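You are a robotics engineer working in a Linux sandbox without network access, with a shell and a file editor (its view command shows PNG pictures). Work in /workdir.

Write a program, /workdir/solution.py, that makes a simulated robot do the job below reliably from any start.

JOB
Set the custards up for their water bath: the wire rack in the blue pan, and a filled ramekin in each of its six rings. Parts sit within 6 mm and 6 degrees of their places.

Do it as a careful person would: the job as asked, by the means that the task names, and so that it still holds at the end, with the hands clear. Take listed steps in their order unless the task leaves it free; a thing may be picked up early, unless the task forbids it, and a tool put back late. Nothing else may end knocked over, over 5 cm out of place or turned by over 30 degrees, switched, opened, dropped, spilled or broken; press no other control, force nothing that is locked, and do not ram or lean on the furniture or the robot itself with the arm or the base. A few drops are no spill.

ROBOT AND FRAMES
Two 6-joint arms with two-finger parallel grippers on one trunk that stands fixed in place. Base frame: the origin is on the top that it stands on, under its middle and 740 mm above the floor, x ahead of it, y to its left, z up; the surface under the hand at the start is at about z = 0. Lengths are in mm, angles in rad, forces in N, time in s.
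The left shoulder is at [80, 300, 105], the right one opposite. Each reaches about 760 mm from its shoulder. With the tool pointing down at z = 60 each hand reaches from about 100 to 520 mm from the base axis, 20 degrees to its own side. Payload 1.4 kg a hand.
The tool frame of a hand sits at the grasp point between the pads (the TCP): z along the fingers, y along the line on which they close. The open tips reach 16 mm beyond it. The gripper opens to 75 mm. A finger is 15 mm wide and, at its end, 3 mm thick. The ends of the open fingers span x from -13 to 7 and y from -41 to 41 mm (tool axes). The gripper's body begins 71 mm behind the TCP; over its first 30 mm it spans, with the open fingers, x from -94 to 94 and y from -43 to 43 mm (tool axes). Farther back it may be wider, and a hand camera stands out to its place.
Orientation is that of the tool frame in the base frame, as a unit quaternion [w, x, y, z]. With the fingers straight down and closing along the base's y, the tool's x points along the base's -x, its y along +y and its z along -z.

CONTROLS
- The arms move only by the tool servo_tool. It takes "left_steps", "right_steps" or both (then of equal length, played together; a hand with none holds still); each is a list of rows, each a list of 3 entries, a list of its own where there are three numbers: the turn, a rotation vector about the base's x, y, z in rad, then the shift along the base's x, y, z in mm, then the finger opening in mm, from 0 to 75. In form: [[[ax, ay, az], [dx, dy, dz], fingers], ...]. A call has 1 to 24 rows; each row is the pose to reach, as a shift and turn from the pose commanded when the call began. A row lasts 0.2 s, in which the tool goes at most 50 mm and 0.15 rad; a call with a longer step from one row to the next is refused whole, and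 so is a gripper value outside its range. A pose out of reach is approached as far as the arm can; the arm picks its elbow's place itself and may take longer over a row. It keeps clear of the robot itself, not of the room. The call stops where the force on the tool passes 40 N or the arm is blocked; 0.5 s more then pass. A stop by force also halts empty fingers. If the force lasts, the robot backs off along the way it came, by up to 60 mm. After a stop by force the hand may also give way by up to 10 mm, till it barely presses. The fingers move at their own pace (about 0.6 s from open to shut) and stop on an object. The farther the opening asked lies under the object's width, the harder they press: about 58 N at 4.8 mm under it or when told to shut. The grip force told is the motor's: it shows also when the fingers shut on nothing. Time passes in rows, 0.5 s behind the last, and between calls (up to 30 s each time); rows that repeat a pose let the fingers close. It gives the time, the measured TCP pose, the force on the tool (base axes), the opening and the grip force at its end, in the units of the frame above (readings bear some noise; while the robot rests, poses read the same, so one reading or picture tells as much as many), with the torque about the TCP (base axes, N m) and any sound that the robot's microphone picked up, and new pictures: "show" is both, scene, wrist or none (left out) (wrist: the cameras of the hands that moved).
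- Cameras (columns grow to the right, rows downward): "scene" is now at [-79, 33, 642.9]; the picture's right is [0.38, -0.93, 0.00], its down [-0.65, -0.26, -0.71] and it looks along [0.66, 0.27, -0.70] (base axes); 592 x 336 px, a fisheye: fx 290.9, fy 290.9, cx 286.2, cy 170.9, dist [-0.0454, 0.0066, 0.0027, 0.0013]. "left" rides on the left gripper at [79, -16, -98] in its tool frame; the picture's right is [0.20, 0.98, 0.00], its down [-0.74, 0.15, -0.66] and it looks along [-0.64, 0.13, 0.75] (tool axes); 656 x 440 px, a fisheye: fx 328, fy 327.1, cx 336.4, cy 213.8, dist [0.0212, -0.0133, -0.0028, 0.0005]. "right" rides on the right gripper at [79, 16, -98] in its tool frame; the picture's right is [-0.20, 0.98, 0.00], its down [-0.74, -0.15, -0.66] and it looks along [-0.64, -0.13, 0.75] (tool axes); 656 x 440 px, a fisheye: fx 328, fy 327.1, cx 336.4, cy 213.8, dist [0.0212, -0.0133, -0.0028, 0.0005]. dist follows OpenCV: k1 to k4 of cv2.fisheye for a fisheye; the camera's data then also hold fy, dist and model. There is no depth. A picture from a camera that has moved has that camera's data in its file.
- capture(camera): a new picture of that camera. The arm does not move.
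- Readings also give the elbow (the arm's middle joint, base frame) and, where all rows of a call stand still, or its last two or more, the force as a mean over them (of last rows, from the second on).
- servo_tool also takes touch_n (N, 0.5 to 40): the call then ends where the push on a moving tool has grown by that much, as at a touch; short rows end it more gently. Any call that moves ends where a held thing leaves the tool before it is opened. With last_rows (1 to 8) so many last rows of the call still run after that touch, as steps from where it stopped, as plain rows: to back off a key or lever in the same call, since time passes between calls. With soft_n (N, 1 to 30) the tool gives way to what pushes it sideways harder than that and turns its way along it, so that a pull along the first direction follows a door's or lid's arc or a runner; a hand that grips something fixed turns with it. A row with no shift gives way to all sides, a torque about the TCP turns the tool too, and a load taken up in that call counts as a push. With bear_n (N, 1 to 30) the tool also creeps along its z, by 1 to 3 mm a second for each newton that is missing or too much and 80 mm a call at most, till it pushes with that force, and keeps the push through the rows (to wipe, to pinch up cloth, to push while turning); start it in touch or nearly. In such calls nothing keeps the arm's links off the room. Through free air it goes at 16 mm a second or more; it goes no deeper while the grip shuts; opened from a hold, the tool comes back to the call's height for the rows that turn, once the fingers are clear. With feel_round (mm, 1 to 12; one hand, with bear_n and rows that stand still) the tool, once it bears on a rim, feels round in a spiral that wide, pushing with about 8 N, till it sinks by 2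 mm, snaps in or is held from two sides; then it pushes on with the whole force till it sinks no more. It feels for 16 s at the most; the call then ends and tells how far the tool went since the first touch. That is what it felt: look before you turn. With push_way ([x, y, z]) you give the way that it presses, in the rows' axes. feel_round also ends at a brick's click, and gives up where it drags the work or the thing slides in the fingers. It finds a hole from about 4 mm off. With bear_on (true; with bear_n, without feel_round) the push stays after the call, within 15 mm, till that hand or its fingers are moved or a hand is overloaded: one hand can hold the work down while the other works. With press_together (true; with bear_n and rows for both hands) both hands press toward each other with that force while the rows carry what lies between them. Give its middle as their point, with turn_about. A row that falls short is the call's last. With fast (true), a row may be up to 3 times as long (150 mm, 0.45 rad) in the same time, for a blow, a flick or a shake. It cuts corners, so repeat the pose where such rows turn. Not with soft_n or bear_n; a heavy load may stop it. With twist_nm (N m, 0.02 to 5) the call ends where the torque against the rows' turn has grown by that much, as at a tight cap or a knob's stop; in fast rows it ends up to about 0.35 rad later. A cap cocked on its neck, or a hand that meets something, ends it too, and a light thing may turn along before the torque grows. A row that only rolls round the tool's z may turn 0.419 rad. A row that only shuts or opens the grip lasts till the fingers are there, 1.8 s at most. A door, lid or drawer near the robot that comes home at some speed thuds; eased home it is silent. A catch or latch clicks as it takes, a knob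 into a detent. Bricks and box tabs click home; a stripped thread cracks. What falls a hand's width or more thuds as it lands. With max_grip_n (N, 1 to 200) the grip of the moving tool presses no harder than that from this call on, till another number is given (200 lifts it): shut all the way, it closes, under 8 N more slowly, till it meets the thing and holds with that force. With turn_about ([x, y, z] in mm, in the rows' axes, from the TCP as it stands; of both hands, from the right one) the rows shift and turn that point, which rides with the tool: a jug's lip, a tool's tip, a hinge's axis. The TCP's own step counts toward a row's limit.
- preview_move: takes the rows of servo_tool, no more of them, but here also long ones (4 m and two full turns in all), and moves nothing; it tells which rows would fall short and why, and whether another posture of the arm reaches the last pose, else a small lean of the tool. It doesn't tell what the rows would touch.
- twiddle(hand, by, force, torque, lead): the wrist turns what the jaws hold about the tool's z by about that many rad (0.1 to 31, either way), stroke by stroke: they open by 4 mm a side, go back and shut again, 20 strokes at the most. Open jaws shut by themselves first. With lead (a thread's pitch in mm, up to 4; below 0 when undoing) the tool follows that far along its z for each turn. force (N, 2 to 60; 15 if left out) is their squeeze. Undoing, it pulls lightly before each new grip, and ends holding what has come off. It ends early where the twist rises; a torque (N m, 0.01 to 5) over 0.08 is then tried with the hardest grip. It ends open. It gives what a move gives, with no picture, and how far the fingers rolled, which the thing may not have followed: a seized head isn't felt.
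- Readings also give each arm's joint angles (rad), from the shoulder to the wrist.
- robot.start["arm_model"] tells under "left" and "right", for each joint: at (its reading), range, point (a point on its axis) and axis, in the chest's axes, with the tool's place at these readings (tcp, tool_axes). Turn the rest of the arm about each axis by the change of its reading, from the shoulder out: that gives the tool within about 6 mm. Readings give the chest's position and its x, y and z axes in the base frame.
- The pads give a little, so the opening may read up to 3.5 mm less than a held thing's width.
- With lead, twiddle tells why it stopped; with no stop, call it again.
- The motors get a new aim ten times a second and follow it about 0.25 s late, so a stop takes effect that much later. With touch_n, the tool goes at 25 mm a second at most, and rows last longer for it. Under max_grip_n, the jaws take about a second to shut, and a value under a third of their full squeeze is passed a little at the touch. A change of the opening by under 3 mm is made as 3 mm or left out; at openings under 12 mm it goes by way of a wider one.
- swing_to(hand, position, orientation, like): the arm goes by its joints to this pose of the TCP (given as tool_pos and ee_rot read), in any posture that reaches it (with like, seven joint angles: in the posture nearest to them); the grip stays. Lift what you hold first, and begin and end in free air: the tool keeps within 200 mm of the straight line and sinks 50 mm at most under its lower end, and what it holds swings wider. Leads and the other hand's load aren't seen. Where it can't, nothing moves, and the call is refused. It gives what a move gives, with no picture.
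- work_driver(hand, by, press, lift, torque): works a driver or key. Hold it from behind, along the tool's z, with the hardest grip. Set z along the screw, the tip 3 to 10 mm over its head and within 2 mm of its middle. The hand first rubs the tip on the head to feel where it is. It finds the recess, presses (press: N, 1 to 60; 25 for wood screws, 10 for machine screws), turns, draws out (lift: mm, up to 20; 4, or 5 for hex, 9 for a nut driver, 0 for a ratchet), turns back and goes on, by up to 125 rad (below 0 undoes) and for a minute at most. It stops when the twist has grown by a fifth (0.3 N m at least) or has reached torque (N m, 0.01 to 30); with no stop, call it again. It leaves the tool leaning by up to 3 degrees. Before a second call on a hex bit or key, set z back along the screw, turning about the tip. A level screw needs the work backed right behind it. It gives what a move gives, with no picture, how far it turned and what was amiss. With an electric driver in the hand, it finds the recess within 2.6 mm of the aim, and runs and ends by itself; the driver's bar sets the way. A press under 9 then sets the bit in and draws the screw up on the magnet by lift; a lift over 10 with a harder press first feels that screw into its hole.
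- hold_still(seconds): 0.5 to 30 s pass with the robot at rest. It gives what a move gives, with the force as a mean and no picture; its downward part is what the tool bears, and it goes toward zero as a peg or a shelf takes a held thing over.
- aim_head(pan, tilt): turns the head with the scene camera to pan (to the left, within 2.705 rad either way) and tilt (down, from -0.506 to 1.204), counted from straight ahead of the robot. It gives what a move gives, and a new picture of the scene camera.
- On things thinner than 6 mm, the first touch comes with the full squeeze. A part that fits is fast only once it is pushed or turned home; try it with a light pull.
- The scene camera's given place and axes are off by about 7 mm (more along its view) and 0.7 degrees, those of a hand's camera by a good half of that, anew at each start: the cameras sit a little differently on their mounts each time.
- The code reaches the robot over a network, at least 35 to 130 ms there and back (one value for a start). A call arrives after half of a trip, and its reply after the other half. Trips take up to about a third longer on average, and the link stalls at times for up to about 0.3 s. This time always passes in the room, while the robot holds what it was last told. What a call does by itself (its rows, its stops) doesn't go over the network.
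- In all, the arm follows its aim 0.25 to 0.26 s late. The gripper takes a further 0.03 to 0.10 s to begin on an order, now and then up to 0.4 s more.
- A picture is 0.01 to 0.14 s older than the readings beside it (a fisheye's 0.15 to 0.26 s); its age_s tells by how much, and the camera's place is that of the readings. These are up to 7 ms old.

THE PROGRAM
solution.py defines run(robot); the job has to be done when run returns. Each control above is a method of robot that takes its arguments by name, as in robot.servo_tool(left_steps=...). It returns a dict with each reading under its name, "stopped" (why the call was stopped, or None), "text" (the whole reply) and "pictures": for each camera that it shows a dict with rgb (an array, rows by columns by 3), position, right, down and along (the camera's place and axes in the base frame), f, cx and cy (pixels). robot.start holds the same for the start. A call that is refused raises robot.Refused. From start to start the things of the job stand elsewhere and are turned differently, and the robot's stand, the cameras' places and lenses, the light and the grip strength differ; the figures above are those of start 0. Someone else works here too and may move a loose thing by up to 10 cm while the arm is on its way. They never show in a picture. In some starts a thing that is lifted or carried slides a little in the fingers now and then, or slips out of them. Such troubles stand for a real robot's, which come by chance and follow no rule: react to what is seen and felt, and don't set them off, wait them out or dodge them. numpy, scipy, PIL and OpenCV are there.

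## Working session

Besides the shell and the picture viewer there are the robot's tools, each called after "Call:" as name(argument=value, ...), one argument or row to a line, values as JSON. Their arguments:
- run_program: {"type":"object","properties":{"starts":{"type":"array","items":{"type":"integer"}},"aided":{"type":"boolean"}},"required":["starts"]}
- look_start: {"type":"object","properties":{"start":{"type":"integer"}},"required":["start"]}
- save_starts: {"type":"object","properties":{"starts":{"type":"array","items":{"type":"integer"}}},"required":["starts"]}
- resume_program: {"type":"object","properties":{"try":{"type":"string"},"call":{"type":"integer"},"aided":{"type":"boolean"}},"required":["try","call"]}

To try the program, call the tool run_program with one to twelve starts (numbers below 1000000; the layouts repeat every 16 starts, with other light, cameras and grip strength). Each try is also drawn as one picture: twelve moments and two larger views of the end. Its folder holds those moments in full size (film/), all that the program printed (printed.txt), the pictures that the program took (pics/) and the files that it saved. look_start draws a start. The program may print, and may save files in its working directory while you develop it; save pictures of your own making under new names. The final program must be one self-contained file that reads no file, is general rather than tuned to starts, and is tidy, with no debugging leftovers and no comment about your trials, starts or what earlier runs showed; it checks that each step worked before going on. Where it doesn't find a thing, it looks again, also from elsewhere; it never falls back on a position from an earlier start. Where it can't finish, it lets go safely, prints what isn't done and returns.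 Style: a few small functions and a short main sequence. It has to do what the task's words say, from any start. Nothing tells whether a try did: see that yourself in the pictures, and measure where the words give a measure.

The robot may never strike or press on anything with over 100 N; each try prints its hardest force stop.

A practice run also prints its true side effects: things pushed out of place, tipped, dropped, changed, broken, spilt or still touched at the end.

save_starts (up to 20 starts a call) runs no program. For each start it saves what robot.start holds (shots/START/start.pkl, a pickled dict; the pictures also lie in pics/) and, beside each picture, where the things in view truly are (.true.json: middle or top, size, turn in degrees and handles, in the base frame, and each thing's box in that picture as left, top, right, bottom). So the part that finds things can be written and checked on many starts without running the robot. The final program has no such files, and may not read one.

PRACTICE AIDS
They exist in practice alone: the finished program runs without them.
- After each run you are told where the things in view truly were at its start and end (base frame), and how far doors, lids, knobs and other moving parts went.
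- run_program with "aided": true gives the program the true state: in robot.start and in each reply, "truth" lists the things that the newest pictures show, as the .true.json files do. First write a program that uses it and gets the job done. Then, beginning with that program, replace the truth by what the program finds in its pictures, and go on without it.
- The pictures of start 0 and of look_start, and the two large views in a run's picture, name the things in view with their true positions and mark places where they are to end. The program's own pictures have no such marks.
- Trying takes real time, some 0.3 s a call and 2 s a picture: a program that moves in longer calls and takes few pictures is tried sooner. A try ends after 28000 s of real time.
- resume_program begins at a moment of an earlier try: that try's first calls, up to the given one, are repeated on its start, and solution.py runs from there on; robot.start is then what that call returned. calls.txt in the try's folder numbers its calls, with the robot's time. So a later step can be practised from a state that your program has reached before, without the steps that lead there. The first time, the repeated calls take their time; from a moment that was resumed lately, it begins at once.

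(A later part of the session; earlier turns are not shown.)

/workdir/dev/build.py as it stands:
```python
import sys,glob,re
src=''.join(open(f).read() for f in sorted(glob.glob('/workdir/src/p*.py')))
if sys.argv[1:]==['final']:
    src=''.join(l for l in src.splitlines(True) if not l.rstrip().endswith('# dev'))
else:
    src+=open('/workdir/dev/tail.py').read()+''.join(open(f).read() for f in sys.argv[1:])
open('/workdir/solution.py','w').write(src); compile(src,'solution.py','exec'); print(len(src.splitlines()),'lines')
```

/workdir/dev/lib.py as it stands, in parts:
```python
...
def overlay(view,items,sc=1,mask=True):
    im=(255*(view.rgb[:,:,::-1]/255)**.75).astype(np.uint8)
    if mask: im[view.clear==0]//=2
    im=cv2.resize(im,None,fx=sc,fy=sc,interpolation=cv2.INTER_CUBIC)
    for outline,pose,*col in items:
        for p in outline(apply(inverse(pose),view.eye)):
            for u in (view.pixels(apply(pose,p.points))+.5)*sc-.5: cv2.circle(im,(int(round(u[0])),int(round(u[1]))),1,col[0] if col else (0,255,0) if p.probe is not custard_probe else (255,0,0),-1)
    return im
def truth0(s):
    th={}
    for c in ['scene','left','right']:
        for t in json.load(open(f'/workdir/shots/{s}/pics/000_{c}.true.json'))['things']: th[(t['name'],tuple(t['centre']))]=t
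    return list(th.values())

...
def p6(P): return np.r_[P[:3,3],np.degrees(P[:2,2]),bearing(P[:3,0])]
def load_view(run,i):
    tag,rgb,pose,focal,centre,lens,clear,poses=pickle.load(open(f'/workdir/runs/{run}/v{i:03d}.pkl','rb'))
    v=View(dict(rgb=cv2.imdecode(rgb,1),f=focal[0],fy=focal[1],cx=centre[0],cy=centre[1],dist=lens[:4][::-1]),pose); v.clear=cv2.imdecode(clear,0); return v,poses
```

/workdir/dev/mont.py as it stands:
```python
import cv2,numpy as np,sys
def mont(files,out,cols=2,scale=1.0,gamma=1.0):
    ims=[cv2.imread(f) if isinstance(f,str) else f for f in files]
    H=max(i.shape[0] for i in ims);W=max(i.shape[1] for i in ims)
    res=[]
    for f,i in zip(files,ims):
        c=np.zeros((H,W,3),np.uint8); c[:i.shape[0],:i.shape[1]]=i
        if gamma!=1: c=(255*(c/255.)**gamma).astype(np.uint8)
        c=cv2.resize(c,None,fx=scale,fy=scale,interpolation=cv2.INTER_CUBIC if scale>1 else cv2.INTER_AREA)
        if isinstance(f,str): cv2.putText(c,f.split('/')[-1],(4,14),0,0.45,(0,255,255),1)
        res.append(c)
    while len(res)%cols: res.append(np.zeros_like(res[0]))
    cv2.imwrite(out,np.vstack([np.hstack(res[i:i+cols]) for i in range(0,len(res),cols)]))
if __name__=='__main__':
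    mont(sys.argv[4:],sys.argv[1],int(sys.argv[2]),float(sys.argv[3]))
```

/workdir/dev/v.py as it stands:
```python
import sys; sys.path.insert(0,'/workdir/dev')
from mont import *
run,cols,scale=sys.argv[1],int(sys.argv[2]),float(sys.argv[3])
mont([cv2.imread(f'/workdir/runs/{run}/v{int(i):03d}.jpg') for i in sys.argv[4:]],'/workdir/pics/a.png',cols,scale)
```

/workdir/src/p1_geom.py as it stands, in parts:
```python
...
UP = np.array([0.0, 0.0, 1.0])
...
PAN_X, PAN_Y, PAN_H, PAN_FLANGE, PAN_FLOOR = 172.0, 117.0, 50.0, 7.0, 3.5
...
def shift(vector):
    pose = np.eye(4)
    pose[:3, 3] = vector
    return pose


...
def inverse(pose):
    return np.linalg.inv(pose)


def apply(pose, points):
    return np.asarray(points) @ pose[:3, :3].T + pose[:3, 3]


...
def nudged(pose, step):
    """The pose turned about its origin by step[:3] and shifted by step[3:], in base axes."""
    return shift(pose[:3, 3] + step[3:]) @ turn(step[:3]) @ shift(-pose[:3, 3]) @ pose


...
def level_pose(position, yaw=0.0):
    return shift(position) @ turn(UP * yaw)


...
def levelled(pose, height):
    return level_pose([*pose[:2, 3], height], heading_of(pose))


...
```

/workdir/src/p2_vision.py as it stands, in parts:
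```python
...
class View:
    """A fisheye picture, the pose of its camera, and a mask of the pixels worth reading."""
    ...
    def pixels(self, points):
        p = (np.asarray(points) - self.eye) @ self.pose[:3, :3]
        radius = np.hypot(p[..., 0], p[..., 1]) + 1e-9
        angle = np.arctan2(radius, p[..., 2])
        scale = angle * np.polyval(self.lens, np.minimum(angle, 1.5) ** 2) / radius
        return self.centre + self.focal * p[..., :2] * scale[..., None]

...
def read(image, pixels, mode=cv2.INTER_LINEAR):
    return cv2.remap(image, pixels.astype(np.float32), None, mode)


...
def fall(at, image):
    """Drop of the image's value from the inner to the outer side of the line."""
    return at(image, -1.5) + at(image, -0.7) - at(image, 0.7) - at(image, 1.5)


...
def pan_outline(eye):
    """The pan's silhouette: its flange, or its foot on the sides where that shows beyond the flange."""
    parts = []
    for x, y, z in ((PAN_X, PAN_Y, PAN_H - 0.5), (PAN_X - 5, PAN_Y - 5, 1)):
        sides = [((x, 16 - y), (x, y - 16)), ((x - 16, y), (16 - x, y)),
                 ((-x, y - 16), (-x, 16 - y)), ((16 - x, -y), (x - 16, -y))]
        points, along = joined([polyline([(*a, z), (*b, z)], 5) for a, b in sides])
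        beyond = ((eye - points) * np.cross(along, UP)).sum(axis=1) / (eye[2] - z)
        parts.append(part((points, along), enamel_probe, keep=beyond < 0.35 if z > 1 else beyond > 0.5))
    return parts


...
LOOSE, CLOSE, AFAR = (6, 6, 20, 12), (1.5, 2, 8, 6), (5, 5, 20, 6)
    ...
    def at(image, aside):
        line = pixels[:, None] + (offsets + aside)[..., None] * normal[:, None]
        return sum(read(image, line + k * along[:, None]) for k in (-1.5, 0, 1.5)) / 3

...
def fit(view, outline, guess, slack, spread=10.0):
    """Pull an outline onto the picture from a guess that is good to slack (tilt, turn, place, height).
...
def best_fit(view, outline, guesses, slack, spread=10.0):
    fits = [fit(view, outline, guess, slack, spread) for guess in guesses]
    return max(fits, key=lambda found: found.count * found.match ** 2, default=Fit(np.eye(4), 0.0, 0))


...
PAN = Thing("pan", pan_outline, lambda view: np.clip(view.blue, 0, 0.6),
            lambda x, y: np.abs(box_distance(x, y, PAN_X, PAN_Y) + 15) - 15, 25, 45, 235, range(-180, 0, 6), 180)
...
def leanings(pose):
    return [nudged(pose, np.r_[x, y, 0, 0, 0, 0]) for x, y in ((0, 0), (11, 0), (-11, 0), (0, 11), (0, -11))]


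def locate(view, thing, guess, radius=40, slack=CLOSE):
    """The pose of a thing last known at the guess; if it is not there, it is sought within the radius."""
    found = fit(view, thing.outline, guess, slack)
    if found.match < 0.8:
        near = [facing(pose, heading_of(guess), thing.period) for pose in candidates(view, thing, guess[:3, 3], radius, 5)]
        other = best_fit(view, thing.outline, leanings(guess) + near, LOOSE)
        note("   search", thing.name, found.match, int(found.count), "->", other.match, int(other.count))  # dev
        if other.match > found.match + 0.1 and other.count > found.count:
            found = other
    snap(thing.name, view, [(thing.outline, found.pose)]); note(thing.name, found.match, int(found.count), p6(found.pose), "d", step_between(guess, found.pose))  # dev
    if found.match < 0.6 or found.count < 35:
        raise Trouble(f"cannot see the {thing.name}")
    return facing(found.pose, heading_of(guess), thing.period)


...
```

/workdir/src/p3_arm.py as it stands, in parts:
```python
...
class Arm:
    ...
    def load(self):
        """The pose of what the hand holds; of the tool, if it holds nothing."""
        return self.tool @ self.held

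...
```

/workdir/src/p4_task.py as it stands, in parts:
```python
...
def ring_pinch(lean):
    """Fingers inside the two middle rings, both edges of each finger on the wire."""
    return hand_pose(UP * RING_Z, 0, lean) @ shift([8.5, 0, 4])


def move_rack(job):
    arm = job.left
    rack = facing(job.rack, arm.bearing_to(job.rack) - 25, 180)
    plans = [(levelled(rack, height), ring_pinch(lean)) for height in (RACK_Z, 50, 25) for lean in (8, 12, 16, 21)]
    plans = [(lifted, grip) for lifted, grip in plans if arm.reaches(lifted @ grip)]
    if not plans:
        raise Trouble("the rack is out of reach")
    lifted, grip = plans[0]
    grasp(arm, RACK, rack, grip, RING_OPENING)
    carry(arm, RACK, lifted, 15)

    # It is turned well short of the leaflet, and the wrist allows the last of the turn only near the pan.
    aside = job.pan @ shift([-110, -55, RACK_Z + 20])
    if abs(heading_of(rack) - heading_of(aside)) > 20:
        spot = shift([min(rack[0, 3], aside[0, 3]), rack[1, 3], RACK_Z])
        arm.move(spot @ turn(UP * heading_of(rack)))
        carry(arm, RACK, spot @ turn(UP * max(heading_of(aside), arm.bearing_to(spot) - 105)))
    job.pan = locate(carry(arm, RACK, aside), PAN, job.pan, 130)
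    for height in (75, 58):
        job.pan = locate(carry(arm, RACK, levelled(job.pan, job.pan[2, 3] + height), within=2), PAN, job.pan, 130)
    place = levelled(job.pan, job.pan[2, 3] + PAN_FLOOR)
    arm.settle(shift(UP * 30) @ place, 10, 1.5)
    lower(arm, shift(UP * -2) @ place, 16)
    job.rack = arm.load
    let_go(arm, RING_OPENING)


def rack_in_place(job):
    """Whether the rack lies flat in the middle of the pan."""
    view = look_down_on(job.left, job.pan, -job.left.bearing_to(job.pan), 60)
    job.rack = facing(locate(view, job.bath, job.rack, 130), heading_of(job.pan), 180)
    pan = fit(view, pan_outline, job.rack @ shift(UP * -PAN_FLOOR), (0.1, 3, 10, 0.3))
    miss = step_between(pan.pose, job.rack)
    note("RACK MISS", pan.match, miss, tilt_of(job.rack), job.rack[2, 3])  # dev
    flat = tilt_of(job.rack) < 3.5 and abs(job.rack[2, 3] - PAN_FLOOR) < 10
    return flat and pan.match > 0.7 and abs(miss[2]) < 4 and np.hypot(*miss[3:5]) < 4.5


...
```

View /workdir/pics/a.png

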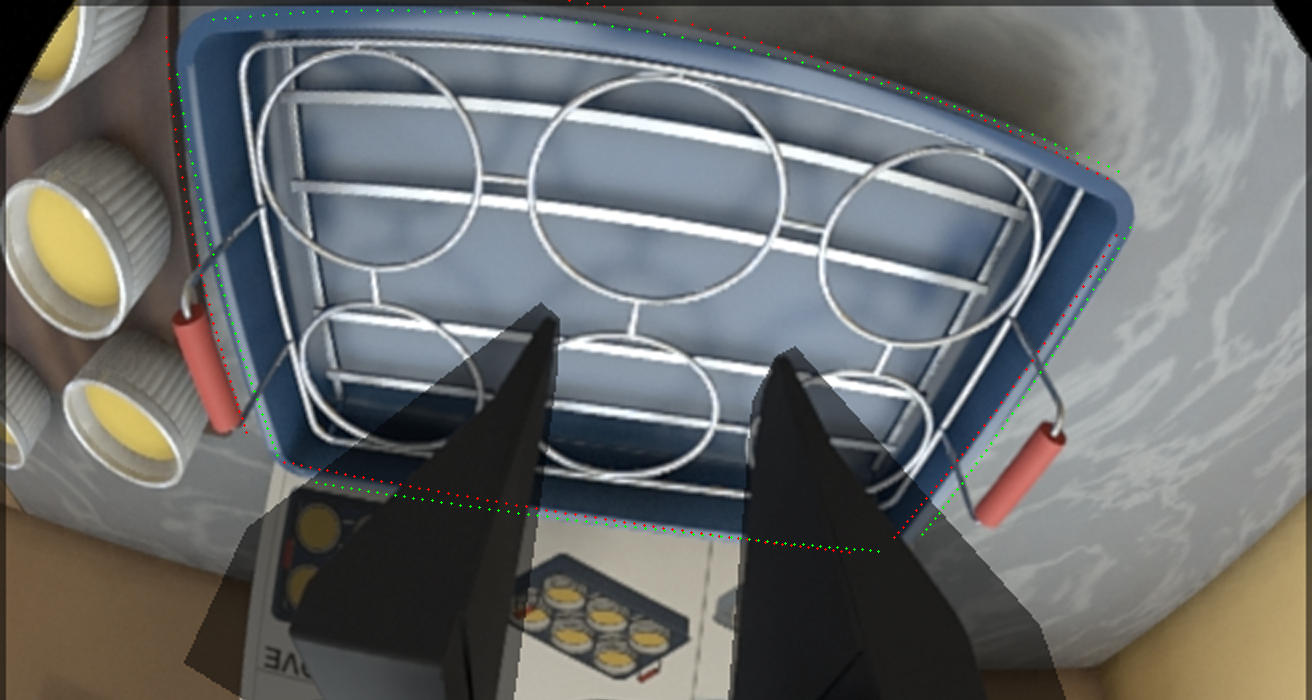

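Call:
run_program(
  starts=[0,3,4],
  aided=true,
)

```text
start 0: the program ran to its end; ended at 557 s after 367 calls; force stops 0; side effects: none; picture: runs/013_start0/film.png
truly, at the start (base frame, mm): enamel pan middle [395.0, 216.0, 25.0], turned -91.0 degrees; wire rack middle [358.0, 568.0, 47.0], turned -3.0 degrees; filled ramekin middle [194.0, -211.0, 31.0], turned -54.0 degrees; filled ramekin middle [355.0, -171.0, 34.0], turned -76.0 degrees; filled ramekin middle [472.0, -189.0, 34.0], turned -53.0 degrees; filled ramekin middle [174.0, 28.0, 24.0], turned -96.0 degrees; filled ramekin middle [373.0, -53.0, 34.0], turned -7.0 degrees; filled ramekin middle [491.0, -72.0, 34.0], turned 16.0 degrees; ramekin board middle [364.0, -112.0, 5.0], turned -99.0 degrees; bath leaflet middle [623.0, 230.0, 133.0], turned -90.0 degrees
truly, at the end (base frame, mm): enamel pan middle [395.0, 216.0, 25.0], turned -91.0 degrees; wire rack middle [357.0, 566.0, 47.0], turned -3.0 degrees; filled ramekin middle [194.0, -211.0, 31.0], turned -54.0 degrees; filled ramekin middle [355.0, -171.0, 34.0], turned -76.0 degrees; filled ramekin middle [472.0, -189.0, 34.0], turned -53.0 degrees; filled ramekin middle [174.0, 28.0, 24.0], turned -96.0 degrees; filled ramekin middle [373.0, -53.0, 34.0], turned -7.0 degrees; filled ramekin middle [491.0, -72.0, 34.0], turned 16.0 degrees; ramekin board middle [364.0, -112.0, 5.0], turned -99.0 degrees; bath leaflet middle [623.0, 230.0, 133.0], turned -90.0 degrees

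start 3: the program ran to its end; ended at 523 s after 363 calls; force stops 0; side effects: none; picture: runs/013_start3/film.png
truly, at the start (base frame, mm): enamel pan middle [370.0, 217.0, 25.0], turned -89.0 degrees; wire rack middle [341.0, 539.0, 47.0], turned 5.0 degrees; filled ramekin middle [227.0, -235.0, 30.0], turned -98.0 degrees; filled ramekin middle [338.0, -238.0, 30.0], turned 91.0 degrees; filled ramekin middle [509.0, -221.0, 34.0], turned 65.0 degrees; filled ramekin middle [242.0, -38.0, 34.0], turned -25.0 degrees; filled ramekin middle [360.0, -47.0, 34.0], turned -2.0 degrees; filled ramekin middle [479.0, -55.0, 34.0], turned 21.0 degrees; ramekin board middle [356.0, -106.0, 5.0], turned -94.0 degrees; bath leaflet middle [623.0, 230.0, 133.0], turned -90.0 degrees
truly, at the end (base frame, mm): enamel pan middle [370.0, 217.0, 25.0], turned -89.0 degrees; wire rack middle [342.0, 540.0, 47.0], turned 5.0 degrees; filled ramekin middle [227.0, -235.0, 30.0], turned -98.0 degrees; filled ramekin middle [338.0, -238.0, 30.0], turned 91.0 degrees; filled ramekin middle [509.0, -221.0, 34.0], turned 65.0 degrees; filled ramekin middle [242.0, -38.0, 34.0], turned -25.0 degrees; filled ramekin middle [360.0, -47.0, 34.0], turned -2.0 degrees; filled ramekin middle [479.0, -55.0, 34.0], turned 21.0 degrees; ramekin board middle [356.0, -106.0, 5.0], turned -94.0 degrees; bath leaflet middle [623.0, 230.0, 133.0], turned -90.0 degrees

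start 4: the program ran to its end; ended at 563 s after 381 calls; force stops 0; side effects: none; picture: runs/013_start4/film.png
truly, at the start (base frame, mm): enamel pan middle [389.0, 224.0, 25.0], turned -90.0 degrees; wire rack middle [344.0, 558.0, 47.0], turned 5.0 degrees; filled ramekin middle [181.0, -256.0, 24.0], turned 100.0 degrees; filled ramekin middle [385.0, -153.0, 34.0], turned -1.0 degrees; filled ramekin middle [539.0, -187.0, 30.0], turned 67.0 degrees; filled ramekin middle [126.0, 8.0, 24.0], turned 7.0 degrees; filled ramekin middle [337.0, -42.0, 34.0], turned 4.0 degrees; filled ramekin middle [494.0, -64.0, 34.0], turned 174.0 degrees; ramekin board middle [339.0, -102.0, 5.0], turned -88.0 degrees; bath leaflet middle [627.0, 212.0, 133.0], turned -91.0 degrees
truly, at the end (base frame, mm): enamel pan middle [389.0, 224.0, 25.0], turned -90.0 degrees; wire rack middle [343.0, 559.0, 47.0], turned 6.0 degrees; filled ramekin middle [181.0, -256.0, 24.0], turned 100.0 degrees; filled ramekin middle [385.0, -153.0, 34.0], turned -1.0 degrees; filled ramekin middle [539.0, -187.0, 30.0], turned 67.0 degrees; filled ramekin middle [126.0, 8.0, 24.0], turned 7.0 degrees; filled ramekin middle [337.0, -42.0, 34.0], turned 4.0 degrees; filled ramekin middle [494.0, -64.0, 34.0], turned 174.0 degrees; ramekin board middle [339.0, -102.0, 5.0], turned -88.0 degrees; bath leaflet middle [627.0, 212.0, 133.0], turned -91.0 degrees
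```

```bash
cd /workdir; for s in 0 3 4; do echo start $s; cat runs/013_start$s/res.txt; done
```

```text
start 0
4 -3 wire [-4.6 -5.1] 27.5 58.5 ok 26.6 [-5.5 -3.9  2.2] [-5.4 -3.8  2.2]
4 -1.5 wire [-6.5 -3.5] 26.4 58.3 ok 26.4 [-0.4 -1.  -0.5] [-0.3 -0.7 -0.8]
4 0 wire [-8.3 -4.7] 26.8 57.8 ok 26.2 [0.6 0.  0.2] [3.3 3.6 2.4]
4 1.5 wire [-9.6 -3.5] 27.3 58.2 ok 27.3 [-0.2  0.1 -0.5] [ 0.2  0.4 -0.4]
4 3 wire [-10.9  -3.9] 27.9 58.7 ok 25.3 [12.2  8.   2. ] [25.  19.4  2.3]
-2 -3 wire [-2.8  1.9] 25.5 57.6 FAIL stopped in row 6 (left hand): 
-2 -1.5 wire [-3.8  0.5] 25.3 57.6 ok 25.3 [ 0.6 -0.3  0.2] [1.2 0.2 0. ]
-2 0 wire [-4.8  2.9] 26.4 57.4 ok 26.2 [ 0.6 -0.4 -0.3] [ 1.2  0.  -0.4]
-2 1.5 wire [-7.1  1.6] 26.8 57.9 ok 26.8 [-0.4 -0.4 -0.3] [-0.1 -0.1 -0.4]
-2 3 wire [-9.8  0.1] 27.5 58.0 ok 25.1 [1.8 6.8 0.7] [2.2 7.3 0. ]
-8 -3 wire [-1.5  5.8] 24.9 58.2 ok 24.6 [-0.5  0.4  1. ] [-0.5  0.4  0.9]
-8 -1.5 wire [-2.3  7.4] 24.4 58.2 ok 24.4 [-0.3  0.1 -0.6] [-0.2  0.2 -0.8]
-8 0 wire [-3.7  7.3] 25.1 58.0 ok 25.1 [-0.4 -0.1  0.4] [-0.2  0.   0.4]
-8 1.5 wire [-4.2  7.9] 25.5 58.0 ok 23.1 [-0.4 -0.3  0.2] [2.9 6.2 5.3]
-8 3 wire [-7.7  6.5] 26.8 58.3 ok 26.6 [-0.4  0.8 -0.7] [-0.1  1.1 -0.7]
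start 3
4 -3 wire [-6.9 -4.9] 26.6 51.4 FAIL stopped in row 7 (left hand): 
4 -1.5 wire [-7.1 -4.6] 26.6 51.5 ok 26.6 [-0.2 -0.7 -0.2] [-0.1 -0.6 -0.2]
4 0 wire [-8.4 -5. ] 26.6 52.2 FAIL stopped in row 6 (left hand): 
4 1.5 wire [-8.9 -4.3] 26.6 52.0 ok 26.6 [-0.2  0.7 -0.3] [-0.1  0.8 -0.2]
4 3 wire [-10.7  -5.4] 26.8 52.1 ok 26.8 [-0.   2.1 -0.4] [ 0.1  2.2 -0.4]
-2 -3 wire [-2.9  1.7] 25.3 52.2 ok 25.3 [-0.1 -0.1  0.2] [-0.1 -0.1  0.2]
-2 -1.5 wire [-4.5  1.1] 26.2 52.1 ok 25.3 [-0.6 -1.3 -2.2] [0.4 2.1 0.7]
-2 0 wire [-4.8  2.4] 25.2 51.8 ok 25.2 [-0.2  0.9 -0.4] [-0.2  1.  -0.4]
-2 1.5 wire [-7.5  0.1] 26.1 52.2 ok 25.2 [2.7 5.3 0.9] [2.8 5.3 0.9]
-2 3 wire [-7.5  0.4] 26.1 51.5 ok 26.1 [-0.2  1.8 -0.8] [-0.2  1.8 -0.8]
-8 -3 wire [-1.2  6.8] 24.8 52.1 ok 23.2 [ 0.  -0.3  0.3] [4.6 4.  5.3]
-8 -1.5 wire [-2.1  7.4] 24.8 52.2 ok 24.6 [-0.3 -0.1 -0.3] [-0.2 -0.  -0.3]
-8 0 wire [-2.2  8. ] 24.8 51.9 ok 24.8 [-0.5 -0.5 -1.7] [-0.4 -0.5 -1.7]
-8 1.5 wire [-4.3  5.5] 25.1 51.7 ok 25.1 [-0.2  1.  -0.1] [ 0.1  1.2 -0.1]
-8 3 wire [-4.7  7. ] 24.9 52.0 ok 24.1 [9.4 7.7 0.5] [11.8  9.3  0.5]
start 4
4 -3 wire [-5.2 -3.8] 27.3 52.0 ok 26.5 [-0.5 -1.1  0.8] [-0.5 -1.1  0.6]
4 -1.5 wire [-7.1 -4.8] 27.1 52.2 ok 26.7 [0.1 0.5 0.5] [0.  0.5 0.4]
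4 0 wire [-9.6 -5.9] 26.9 51.5 ok 26.7 [ 0.1  1.  -0.3] [ 0.3  1.2 -0.3]
4 1.5 wire [-9.4 -5.4] 26.7 52.1 ok 26.7 [0.1 1.2 0.6] [0.1 1.2 0.5]
4 3 wire [-11.   -5.5] 27.9 52.5 ok 25.6 [13.8  9.3  2.2] [26.2 18.7  2.2]
-2 -3 wire [-2.9  1.8] 25.2 52.4 ok 25.2 [-0.5 -1.  -0.2] [-0.3 -0.9 -0.3]
-2 -1.5 wire [-4.2  2.2] 25.2 52.2 ok 25.2 [-0.4  0.8  0.2] [-0.3  0.9  0.1]
-2 0 wire [-5.4  2.2] 26.0 52.2 ok 25.2 [10.9  7.   0.8] [11.1  6.9  0.6]
-2 1.5 wire [-6.9  1.8] 26.5 51.6 ok 25.2 [12.8  8.8  1.5] [20.  13.5  1.2]
-2 3 wire [-8.5  1.1] 27.5 52.0 ok 25.0 [13.4  8.6  1.4] [24.6 18.1  1.1]
-8 -3 wire [-1.4  7.2] 24.8 51.7 ok 24.8 [-0.5  0.   0.3] [-0.4  0.1  0.2]
-8 -1.5 wire [-3.   6.7] 24.8 52.4 ok 24.8 [0.  0.4 0.4] [0.2 0.6 0.3]
-8 0 wire [-3.7  7.4] 25.0 53.0 ok 24.1 [8.5 6.1 0.7] [10.8  7.5  0.9]
-8 1.5 wire [-5.8  4.6] 26.0 51.8 ok 24.4 [14.7 11.2  2.1] [16.7 12.3  2. ]
-8 3 wire [-7.6  7.4] 27.1 51.5 ok 23.7 [14.3 11.2  2.2] [16.8 15.4  2.4]
```

```bash
cd /workdir; cat > dev/t16.py <<'E'
exec(open('/workdir/dev/lib.py').read())
np.set_printoptions(precision=1,linewidth=220)
for run,i in (('012_start3',14),('009_start0',14)):
    v,(rack,)=load_view(run,i)
    P=fit(v,pan_outline,rack@shift(-UP*3.5),(0.1,3,10,0.3),6).pose
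    piece=pan_outline(apply(inverse(P),v.eye))[0]
    for d in ([1,0,0],[-1,0,0],[0,1,0],[0,-1,0]):
        k=piece.outward@np.array(d)>0.9
        pts=piece.points[k]
        ok=read(v.clear,v.pixels(apply(P,pts))[None],cv2.INTER_NEAREST)[0]>0
        if ok.sum()<3: continue
        prof=np.array([[np.median(read(im,v.pixels(apply(P,pts[ok]+np.array(d)*o))[None])) for o in range(-12,9)] for im in (v.blue,v.bright)])
        print(d,ok.sum(),'blue',(prof[0]*100).astype(int)); print('            bright',((prof[1]-4)*100).astype(int))
E
OMP_NUM_THREADS=1 python3 dev/t16.py
```

```text
[1, 0, 0] 40 blue [ 71  71  68  59  40  28  24  24  28  37  47  44  28  16   8   4   3   3   2  -1 -10]
            bright [-3 -3 -1  9 40 72 85 87 77 61 40 36 48 65 64 62 57 58 50 31 16]
[-1, 0, 0] 34 blue [78 78 77 72 57 40 30 26 24 25 27 30 29 20 11  7  5  5  4  4  4]
            bright [-3 -2  0  5 26 56 82 94 94 92 88 73 64 82 95 98 98 97 97 97 97]
[0, 1, 0] 22 blue [ 51  53  56  56  50  42  35  30  28  27  25  22  17  11   4  -1  -6 -10 -12 -13 -13]
            bright [-31 -32 -32 -25  -6  19  47  70  81  86  88  89  90  91  93  97 101 102 102 101 101]
[0, -1, 0] 47 blue [17 15 15 25 31 29 29 30 35 42 51 45 31 15 11  5 -3 -5 -5 -5 -6]
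            bright [ 81  80  57  63  75  91  91  86  75  67  51  43  17  28  30  13 -10 -15 -12  -9  -9]
[1, 0, 0] 40 blue [72 71 71 71 67 63 61 63 65 66 64 57 43 26 15 12 11 12 12 10 10]
            bright [-18 -17 -13 -12  -2  14  19  21  23  24  23  24  32  47  51  52  51  50  44  45  46]
[-1, 0, 0] 32 blue [76 74 74 74 70 64 62 64 66 66 63 58 46 29 18 12 10  9  9  9  9]
            bright [-11  -8  -6  -5   7  21  29  34  34  34  34  35  44  61  76  80  81  80  79  77  78]
[0, 1, 0] 27 blue [59 61 61 59 56 52 52 52 54 55 53 46 34 22 11  3  0 -3 -6 -7 -7]
            bright [-15 -15 -14 -10   1  14  25  29  28  26  24  27  34  47  60  71  76  79  79  80  80]
[0, -1, 0] 36 blue [10 11 45 64 54 39 51 56 61 59 58 53 36 15  5  0  0  0 -1  0 -1]
            bright [ 81  68 -43 -51   0  58  44  37  34  32  30  29  39  61  40  34  38  35  33  36  34]
```

```bash
cd /workdir; cat > dev/t17.py <<'E'
exec(open('/workdir/dev/lib.py').read())
np.set_printoptions(precision=2,linewidth=220)
for s in range(16):
    st=pickle.load(open(f'shots/{s}/start.pkl','rb'))
    t=[t for t in truth0(s) if 'pan' in t['name']][0]
    out=[]
    for c in ('scene','left'):
        v=View(st['pictures'][c]); P=level_pose([*t['centre'][:2],0],t['turn_deg'] if 'turn_deg' in t else -90)
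        if c=='left': P=best_fit(v,pan_outline,leanings(P),LOOSE).pose
        def med(pts,q=50):
            px=v.pixels(apply(P,pts))[None]; ok=read(v.clear,px,cv2.INTER_NEAREST)[0]>0
            return np.percentile(read(v.blue,px)[0][ok],q) if ok.any() else np.nan
        inner=np.array([[x,y,4] for x in range(-150,150,10) for y in range(-100,100,10)],float)
        outer=np.array([[x,y,49] for x in range(-190,190,10) for y in (-135,-128)]+[[x,y,49] for y in range(-110,110,10) for x in (-185,-195)],float)
        out+=[med(inner,20),med(inner,80),med(outer),med(outer,90)]
    print(s,np.array(out))
E
OMP_NUM_THREADS=1 python3 dev/t17.py
```

```text
0 [0.53 0.6  0.07 0.32 0.66 0.78 0.1  0.12]
1 [0.49 0.57 0.04 0.17 0.54 0.68 0.06 0.09]
2 [0.37 0.5  0.04 0.22 0.73 0.8  0.1  0.13]
3 [0.25 0.47 0.11 0.33 0.47 0.69 0.05 0.07]
4 [0.4  0.43 0.13 0.34 0.59 0.72 0.09 0.13]
5 [ 0.11  0.3  -0.03  0.23  0.45  0.58 -0.03  0.08]
6 [0.55 0.63 0.26 0.45 0.74 0.87 0.29 0.32]
7 [0.31 0.61 0.05 0.24 0.52 0.67 0.05 0.07]
8 [0.38 0.58 0.11 0.35 0.67 0.86 0.18 0.21]
9 [ 0.48  0.55  0.15  0.43  0.39  0.6  -0.02  0.05]
10 [0.19 0.41 0.05 0.32 0.26 0.59 0.   0.02]
11 [0.21 0.51 0.15 0.41 0.57 0.68 0.01 0.03]
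12 [0.23 0.43 0.06 0.27 0.68 0.75 0.05 0.07]
13 [0.66 0.74 0.53 0.76 0.59 0.73 0.12 0.14]
14 [0.43 0.59 0.22 0.54 0.73 0.82 0.14 0.15]
15 [ 0.59  0.68 -0.03  0.25  0.62  0.7  -0.03  0.08]
```

```bash
cd /workdir; cat > dev/t18.py <<'E'
exec(open('/workdir/dev/lib.py').read())
np.set_printoptions(precision=1,linewidth=220)
old=pan_outline
def probe2(view, at, width):
    onward = np.clip(at(view.blue, 2.5) - at(view.blue, width + 3), 0, 0.3)
    return (fall(at, view.blue) + 0.3 * np.abs(fall(at, view.bright))) / 0.4 * (1 - onward / 0.35)
def o2(eye): return [p._replace(probe=probe2,width=7.0) for p in old(eye)]
def probe3(view, at, width):
    inner = np.max([at(view.bright, -k*width+2) - at(view.bright, -k*width-2) for k in (0.6,0.8,1.0)],axis=0)
    return (fall(at, view.blue) + 0.15 * np.abs(fall(at, view.bright))) / 0.4 * (0.4 + np.clip(inner / 0.3, 0, 0.8))
def o3(eye): return [p._replace(probe=probe3,width=7.0) for p in old(eye)]
def probe4(view, at, width):
    onward = np.clip(at(view.blue, 2.5) - at(view.blue, width + 3), 0, 0.3)
    return fall(at, view.blue) / 0.3 * (1 - onward / 0.35)
def o4(eye): return [p._replace(probe=probe4,width=7.0) for p in old(eye)]
def probe5(view, at, width):
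    return fall(at, view.blue) / 0.3
def o5(eye): return [p._replace(probe=probe5,width=7.0) for p in old(eye)]
rng=np.random.default_rng(0)
for run in ('012_start3','009_start0'):
  for i in (9,11,13,14):
    v,(P,)=load_view(run,i)
    if i==14: P=P@shift(-UP*3.5)
    P=levelled(P,0)
    print(run,i)
    pert=rng.uniform(-1,1,(12,6))*[.5,.5,2,7,7,2]
    for name,o in (('old',old),('o2',o2),('o3',o3),('o4',o4),('o5',o5)):
        F=[fit(v,o,nudged(P,d),(0.7,2,8,3)) for d in pert]
        R=np.array([p6(f.pose) for f in F]); med=np.median(R,0)
        print('  ',name,'med',med,'bad',(np.abs(R-med)[:,:2].max(1)>2.5).sum(),'sd',R.std(0)[[0,1,2,5]],'match %.2f'%np.median([f.match for f in F]))
E
OMP_NUM_THREADS=1 python3 dev/t18.py
```

```text
012_start3 9
   old med [367.3 215.3  -2.8  -0.3  -0.1 -90.4] bad 0 sd [0.  0.3 0.5 0. ] match 0.84
   o2 med [367.5 217.5  -0.8  -0.2  -1.  -90.8] bad 2 sd [0.1 1.2 0.2 0. ] match 0.78
   o3 med [367.9 216.9  -0.8   0.   -0.8 -90.8] bad 0 sd [0.1 0.2 0.2 0. ] match 0.82
   o4 med [367.6 217.4  -0.7  -0.2  -1.  -90.8] bad 0 sd [0.1 0.1 0.2 0. ] match 0.77
   o5 med [367.7 217.4  -1.1  -0.1  -1.  -90.7] bad 0 sd [0.1 0.6 0.6 0.2] match 0.84
012_start3 11
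   old med [370.2 217.9  -1.4   0.1   0.6 -89.2] bad 2 sd [1.2 2.7 1.5 0.5] match 0.94
   o2 med [371.7 216.4   1.    0.2  -0.6 -90.6] bad 3 sd [4.5 4.2 5.6 0.7] match 0.93
   o3 med [371.8 216.4   0.8   0.1  -0.6 -90.6] bad 0 sd [0.6 0.8 0.8 0.5] match 0.95
   o4 med [371.8 215.9   0.9   0.1  -0.5 -90.6] bad 1 sd [3.1 0.9 3.9 0.4] match 0.92
   o5 med [371.8 216.    0.8   0.1  -0.6 -90.6] bad 0 sd [0.8 0.8 1.  0.6] match 0.95
012_start3 13
   old med [370.1 213.3  -1.2   0.    0.7 -89. ] bad 0 sd [0.3 1.  0.1 0.2] match 0.85
   o2 med [371.3 211.8   0.8   0.   -0.4 -90.6] bad 0 sd [0.4 0.6 0.1 0.1] match 0.80
   o3 med [371.3 211.5   0.6   0.   -0.4 -90.6] bad 0 sd [0.4 0.7 0.1 0.1] match 0.80
   o4 med [371.4 213.1   0.7   0.   -0.5 -90.6] bad 3 sd [0.4 4.  0.1 0.1] match 0.77
   o5 med [370.8 223.4  -0.5   0.   -0.1 -89.7] bad 1 sd [0.8 0.9 1.1 0.9] match 0.82
012_start3 14
   old med [369.3 215.6  -4.1   0.5   0.1 -90.3] bad 5 sd [2.  3.5 1.6 0.9] match 0.97
   o2 med [365.1 210.9   3.2  -0.5   0.1 -91.1] bad 4 sd [5.  2.9 2.5 1.4] match 0.74
   o3 med [368.9 212.5   1.1   0.1  -0.1 -90.1] bad 2 sd [1.8 1.3 1.4 0.9] match 0.95
   o4 med [368.1 212.6   1.7  -0.   -0.2 -89.6] bad 2 sd [3.  0.9 1.  0.9] match 0.75
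   o5 med [369.2 214.4  -3.5   0.5  -0.1 -90.2] bad 10 sd [1.8 3.8 2.  0.9] match 0.98
009_start0 9
   old med [391.6 216.4   0.5   0.1  -0.1 -93.4] bad 0 sd [0.  0.1 0.2 0. ] match 0.92
   o2 med [391.5 217.5   0.7   0.1  -0.  -93.5] bad 0 sd [0.  0.1 0.2 0. ] match 0.89
   o3 med [391.6 215.7   0.8   0.2   0.  -93.4] bad 0 sd [0.  0.1 0.2 0. ] match 0.89
   o4 med [391.6 216.6   0.6   0.1  -0.1 -93.4] bad 0 sd [0.  0.1 0.2 0. ] match 0.90
   o5 med [391.6 216.4   0.5   0.2  -0.1 -93.4] bad 0 sd [0.  0.1 0.2 0. ] match 0.90
009_start0 11
   old med [394.9 213.4   0.2   0.1   0.2 -92.8] bad 1 sd [0.8 0.9 0.9 0.7] match 0.91
   o2 med [394.7 213.2   0.3   0.1   0.2 -93. ] bad 3 sd [3.4 7.  3.3 0.3] match 0.83
   o3 med [394.7 212.7   0.2   0.1   0.1 -92.9] bad 4 sd [3.5 7.3 3.5 0.3] match 0.86
   o4 med [394.9 213.4   0.3   0.1   0.2 -92.9] bad 0 sd [0.3 0.8 0.1 0.1] match 0.83
   o5 med [395.1 213.4   0.3   0.1   0.2 -92.8] bad 0 sd [0.4 0.9 0.4 0.3] match 0.92
009_start0 13
   old med [395.5 216.6   0.2   0.2   0.3 -92.8] bad 1 sd [0.9 1.1 0.7 0.5] match 0.81
   o2 med [395.2 217.3   0.3   0.2   0.4 -93.1] bad 2 sd [0.2 3.6 0.1 0. ] match 0.66
   o3 med [395.3 213.    0.2   0.2   0.3 -92.8] bad 8 sd [0.3 4.7 0.1 0.1] match 0.76
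   o4 med [395.3 216.9   0.3   0.2   0.4 -93. ] bad 0 sd [0.2 0.8 0.1 0.1] match 0.65
   o5 med [395.5 216.2   0.1   0.2   0.3 -92.7] bad 1 sd [1.  1.2 0.7 0.6] match 0.79
009_start0 14
   old med [392.5 213.6   0.7   0.1   0.4 -92.8] bad 4 sd [3.5 0.5 0.2 0.1] match 0.99
   o2 med [392.4 213.2   0.7   0.1   0.2 -92.7] bad 5 sd [5.5 0.6 0.4 0.9] match 0.90
   o3 med [392.6 213.6   0.7   0.1   0.4 -92.8] bad 4 sd [3.5 0.5 0.2 0. ] match 0.98
   o4 med [392.3 213.4   0.6   0.1   0.3 -92.7] bad 3 sd [5.7 0.6 0.1 0.2] match 0.91
   o5 med [392.6 213.6   0.6   0.1   0.5 -92.8] bad 3 sd [3.1 0.5 0.2 0.1] match 0.98
```

```bash
cd /workdir; python3 - <<'E'
p='src/p2_vision.py'; s=open(p).read()
s=s.replace("    return (fall(at, view.blue) + 0.3 * np.abs(fall(at, view.bright))) / 0.4\n",
"    onward = np.clip(at(view.blue, 2.5) - at(view.blue, width + 3), 0, 0.3)\n    return fall(at, view.blue) / 0.25 * (1 - onward / 0.5)\n")
s=s.replace("enamel_probe, keep=beyond < 0.35 if z > 1 else beyond > 0.5)","enamel_probe, PAN_FLANGE, beyond < 0.35 if z > 1 else beyond > 0.5)")
s=s.replace("def locate(view","""def around_guess(pose, distance):
    return [shift([x, y, 0]) @ pose for x, y in product((0, -distance, distance), repeat=2)]


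def locate(view""")
open(p,'w').write(s)
p='src/p4_task.py'; s=open(p).read()
s=s.replace("pan = fit(view, pan_outline, job.rack @ shift(UP * -PAN_FLOOR), (0.1, 3, 10, 0.3))","pan = best_fit(view, pan_outline, around_guess(job.rack @ shift(UP * -PAN_FLOOR), 4), (0.1, 3, 10, 0.3), 5)")
s=s.replace("shift([8.5, 0, 4])","shift([7.5, 0, 4.5])")
s=s.replace("within=2), PAN, job.pan, 130)","within=2), PAN, job.pan, 130, (0.7, 1, 1.5, 2))")
open(p,'w').write(s)
E
python3 dev/build.py
```

```text
1039 lines
```

Call:
run_program(
  starts=[4],
  aided=true,
)

```text
start 4: the program crashed; ended at 65 s after 42 calls; force stops 0; side effects: none; picture: runs/014_start4/film.png
truly, at the start (base frame, mm): enamel pan middle [389.0, 224.0, 25.0], turned -90.0 degrees; wire rack middle [344.0, 558.0, 47.0], turned 5.0 degrees; filled ramekin middle [181.0, -256.0, 24.0], turned 100.0 degrees; filled ramekin middle [385.0, -153.0, 34.0], turned -1.0 degrees; filled ramekin middle [539.0, -187.0, 30.0], turned 67.0 degrees; filled ramekin middle [126.0, 8.0, 24.0], turned 7.0 degrees; filled ramekin middle [337.0, -42.0, 34.0], turned 4.0 degrees; filled ramekin middle [494.0, -64.0, 34.0], turned 174.0 degrees; ramekin board middle [339.0, -102.0, 5.0], turned -88.0 degrees; bath leaflet middle [627.0, 212.0, 133.0], turned -91.0 degrees
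truly, at the end (base frame, mm): enamel pan middle [389.0, 224.0, 25.0], turned -90.0 degrees; wire rack middle [384.0, 218.0, 51.0], turned -90.0 degrees; filled ramekin middle [181.0, -256.0, 24.0], turned 100.0 degrees; filled ramekin middle [385.0, -153.0, 34.0], turned -1.0 degrees; filled ramekin middle [539.0, -187.0, 30.0], turned 67.0 degrees; filled ramekin middle [126.0, 8.0, 24.0], turned 7.0 degrees; filled ramekin middle [337.0, -42.0, 34.0], turned 4.0 degrees; filled ramekin middle [494.0, -64.0, 34.0], turned 174.0 degrees; bath leaflet middle [627.0, 212.0, 133.0], turned -91.0 degrees; ramekin board middle [339.0, -102.0, 5.0], turned -88.0 degrees
Traceback (most recent call last):
  File "solution.py", line 1007, in run
    set_rack(job)
    ~~~~~~~~^^^^^
  File "solution.py", line 862, in set_rack
    raise Trouble("the rack does not sit in the middle of the pan")
<run_path>.Trouble: the rack does not sit in the middle of the pan
```

```bash
cd /workdir; cat runs/014_start4/log.txt | grep -v snap | cut -c1-170 | tail -28; python3 dev/v.py 014_start4 2 1 9 11 13 14
```

```text
rack 0.82 174 [341.5 556.3  62.8   1.5   1.4   6.1] d [ 0.2 -0.2  0.3  0.6  0.1 -0.7]
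    . l t 30.8 n 4 at [344.5 561.   79. ] miss [-0.5 -0.   0.1  0.4 -0.6 -1.1] F [1.1, -0.6, -5.2] w 26.9  
    . l t 35.4 n 20 at [344.7 562.6  84.5] miss [-2.1 -1.   0.1  0.   1.7  4.2] F [2.5, 0.9, -3.5] w 26.7  
rack 0.83 175 [344.8 562.6  84.9  -1.2   1.9 -62. ] d [ 0.2 -0.1  0.1  0.1  0.1  0.4]
    . l t 38.8 n 13 at [351.5 340.1 103.1] miss [-0.1 -0.   0.   0.5  2.3  3.1] F [-2.0, -0.6, -5.9] w 26.7  
rack 0.82 174 [351.5 340.5 102.8  -0.   -0.2 -91. ] d [ 0.3  0.  -0.1 -0.   0.4 -0.3]
pan 0.86 94 [390.  228.2   2.2   1.    0.3 -89.3] d [ -0.3   1.    1.6 -14.2   1.1   2.2]
    . l t 41.2 n 8 at [385.7 228.4  77.8] miss [ 0.6  0.3 -0.5 -4.2 -0.1  0.6] F [-1.3, 0.9, -4.3] w 26.7  
    . l t 42.5 n 4 at [387.8 228.4  75.7] miss [ 0.4  0.2  0.  -0.9  0.  -1.7] F [-2.4, 0.9, -5.6] w 26.7  
    . l t 43.9 n 4 at [391.2 227.7  76.9] miss [ 0.  -0.3  0.1  1.7 -0.6  0.2] F [3.2, -1.5, -3.6] w 26.7  
rack 0.82 174 [391.1 227.7  77.1  -0.1  -0.1 -89.3] d [-0.2  0.2 -0.1 -0.1 -0.   0.2]
pan 0.92 84 [389.8 227.4   2.1   1.1   0.4 -89.4] d [-0.1  0.  -0.1 -0.2 -0.7 -0.1]
    . l t 45.5 n 4 at [390.6 226.9  61.9] miss [-0.3 -0.2  0.1  0.7 -0.5  1.8] F [2.2, -0.2, -3.0] w 26.7  
    . l t 46.9 n 4 at [389.9 227.4  60.2] miss [-0.  -0.   0.1 -0.1  0.2 -0.5] F [1.3, -0.4, -2.3] w 26.7  
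rack 0.82 175 [389.9 227.4  60.2  -0.1   0.2 -89.3] d [-0.  0. -0.  0. -0.  0.]
   search pan 0.79 70 -> 0.91 80
pan 0.91 80 [381.9 215.4   0.2  -6.   -0.2 -89.1] d [  0.6  -7.1   0.3  -7.8 -12.   -2. ]
    . l t 49.8 n 7 at [381.7 215.7  35.4] miss [-0.3 -0.1 -0.2 -0.2  0.4  1.7] F [1.1, -0.3, -3.2] w 26.7  
    . l t 51.2 n 4 at [381.1 216.2  33.6] miss [ 0.2 -0.   0.2 -0.8  0.6 -0.5] F [-1.1, 0.5, -5.2] w 26.7  
    . l t 52.6 n 4 at [382.7 215.6  25.1] miss [0.2 0.1 0.2 0.8 0.2 1.5] F [-0.5, -0.1, -2.4] w 26.7  
    . l t 54.0 n 4 at [382.2 215.4  23.4] miss [0.1 0.2 0.1 0.2 0.  8.3] F [3.2, -1.5, 5.1] w 26.7  
    . l t 55.3 n 4 at [383.1 215.8  22.8] miss [-0.4 -1.4  0.1  0.5  0.6  9.5] F [1.5, 0.3, 8.0] w 26.7  
    . l t 57.3 n 4 at [382.2 221.7  45.5] miss [-0.   0.   0.1  0.  -0.   0.5] F [0.8, 0.8, -0.2] w 45.6  
    . l t 59.1 n 6 at [384.3 221.5  58. ] miss [  0.2   0.4  -0.3   2.3  -0.3 -17.6] F [0.0, -0.1, -0.5] w 45.6  
    . l t 61.1 n 7 at [385.5 221.2 152.3] miss [-0.1 -0.5 -0.2  1.2 -0.3  2.4] F [-0.5, 0.8, -1.4] w 45.6  
    . l t 64.7 n 15 at [312.5 214.3 151.6] miss [ 0.1  0.2 -0.   0.6 -1.1  1.5] F [0.8, -0.7, 1.8] w 45.6  
rack 0.88 387 [383.6 218.    3.3   0.2   0.5 -89.2] d [ -0.1   1.6  -0.2   0.6   2.1 -19.5]
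RACK MISS 0.92 [-0.   0.   0.1 -2.8 -6.1  3.2] 0.57 3.29
```

View /workdir/pics/a.png

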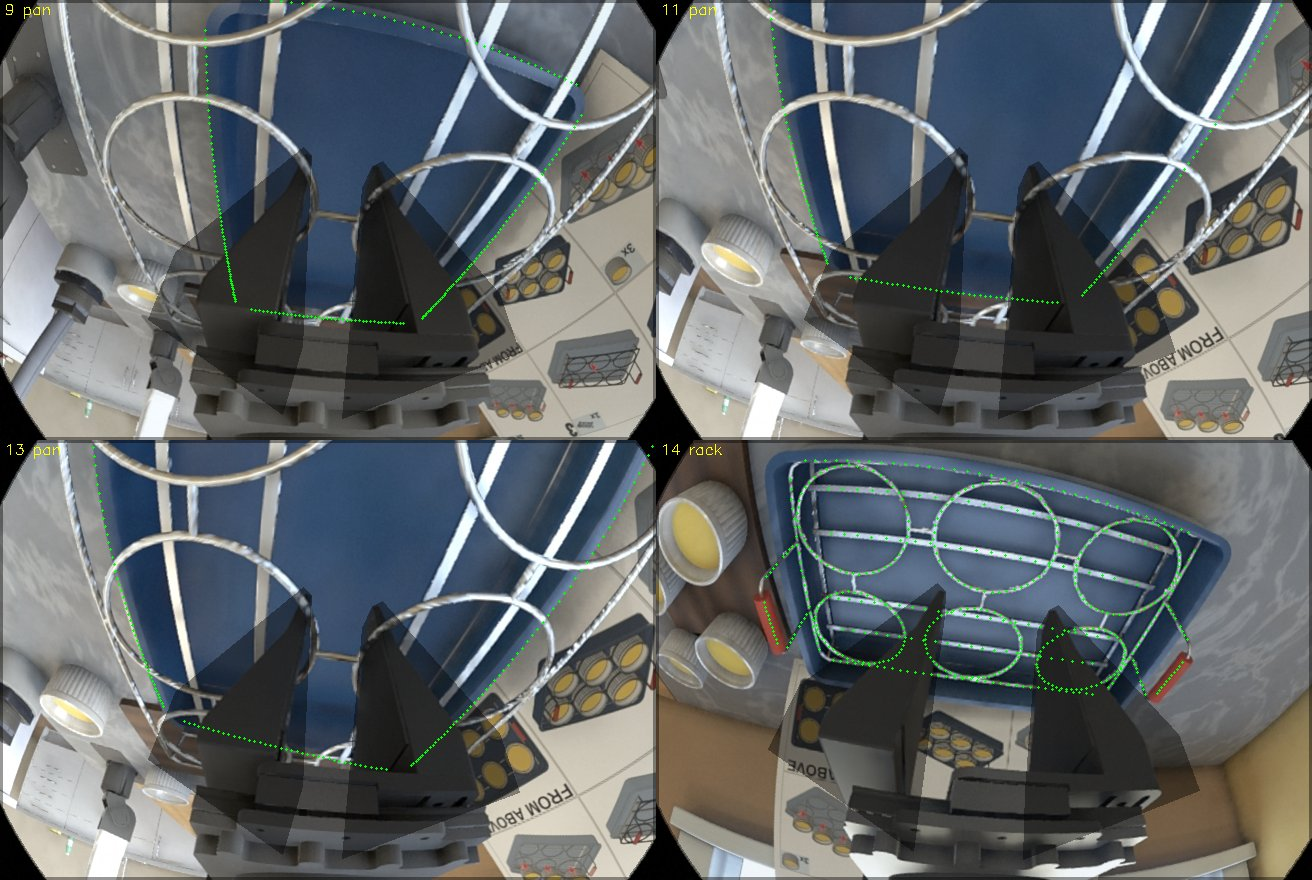

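```bash
cd /workdir; cat > dev/t15.py <<'E'
exec(open('/workdir/dev/lib.py').read())
ims=[]
for run in ('014_start4','012_start3','009_start0'):
    v,(P,)=load_view(run,9)
    P=fit(v,pan_outline,P,CLOSE).pose; print(p6(P))
    ims.append(overlay(v,[(pan_outline,P,(0,0,255))],3)[:400,540:1840])
cv2.imwrite('pics/a.png',np.vstack(ims))
E
OMP_NUM_THREADS=1 python3 dev/t15.py
```

```text
[390.16 228.31   3.36   2.03   0.42 -89.38]
[367.66 217.23  -1.54  -0.79  -1.02 -90.71]
[391.67 216.59   0.62   0.23  -0.16 -93.36]
```

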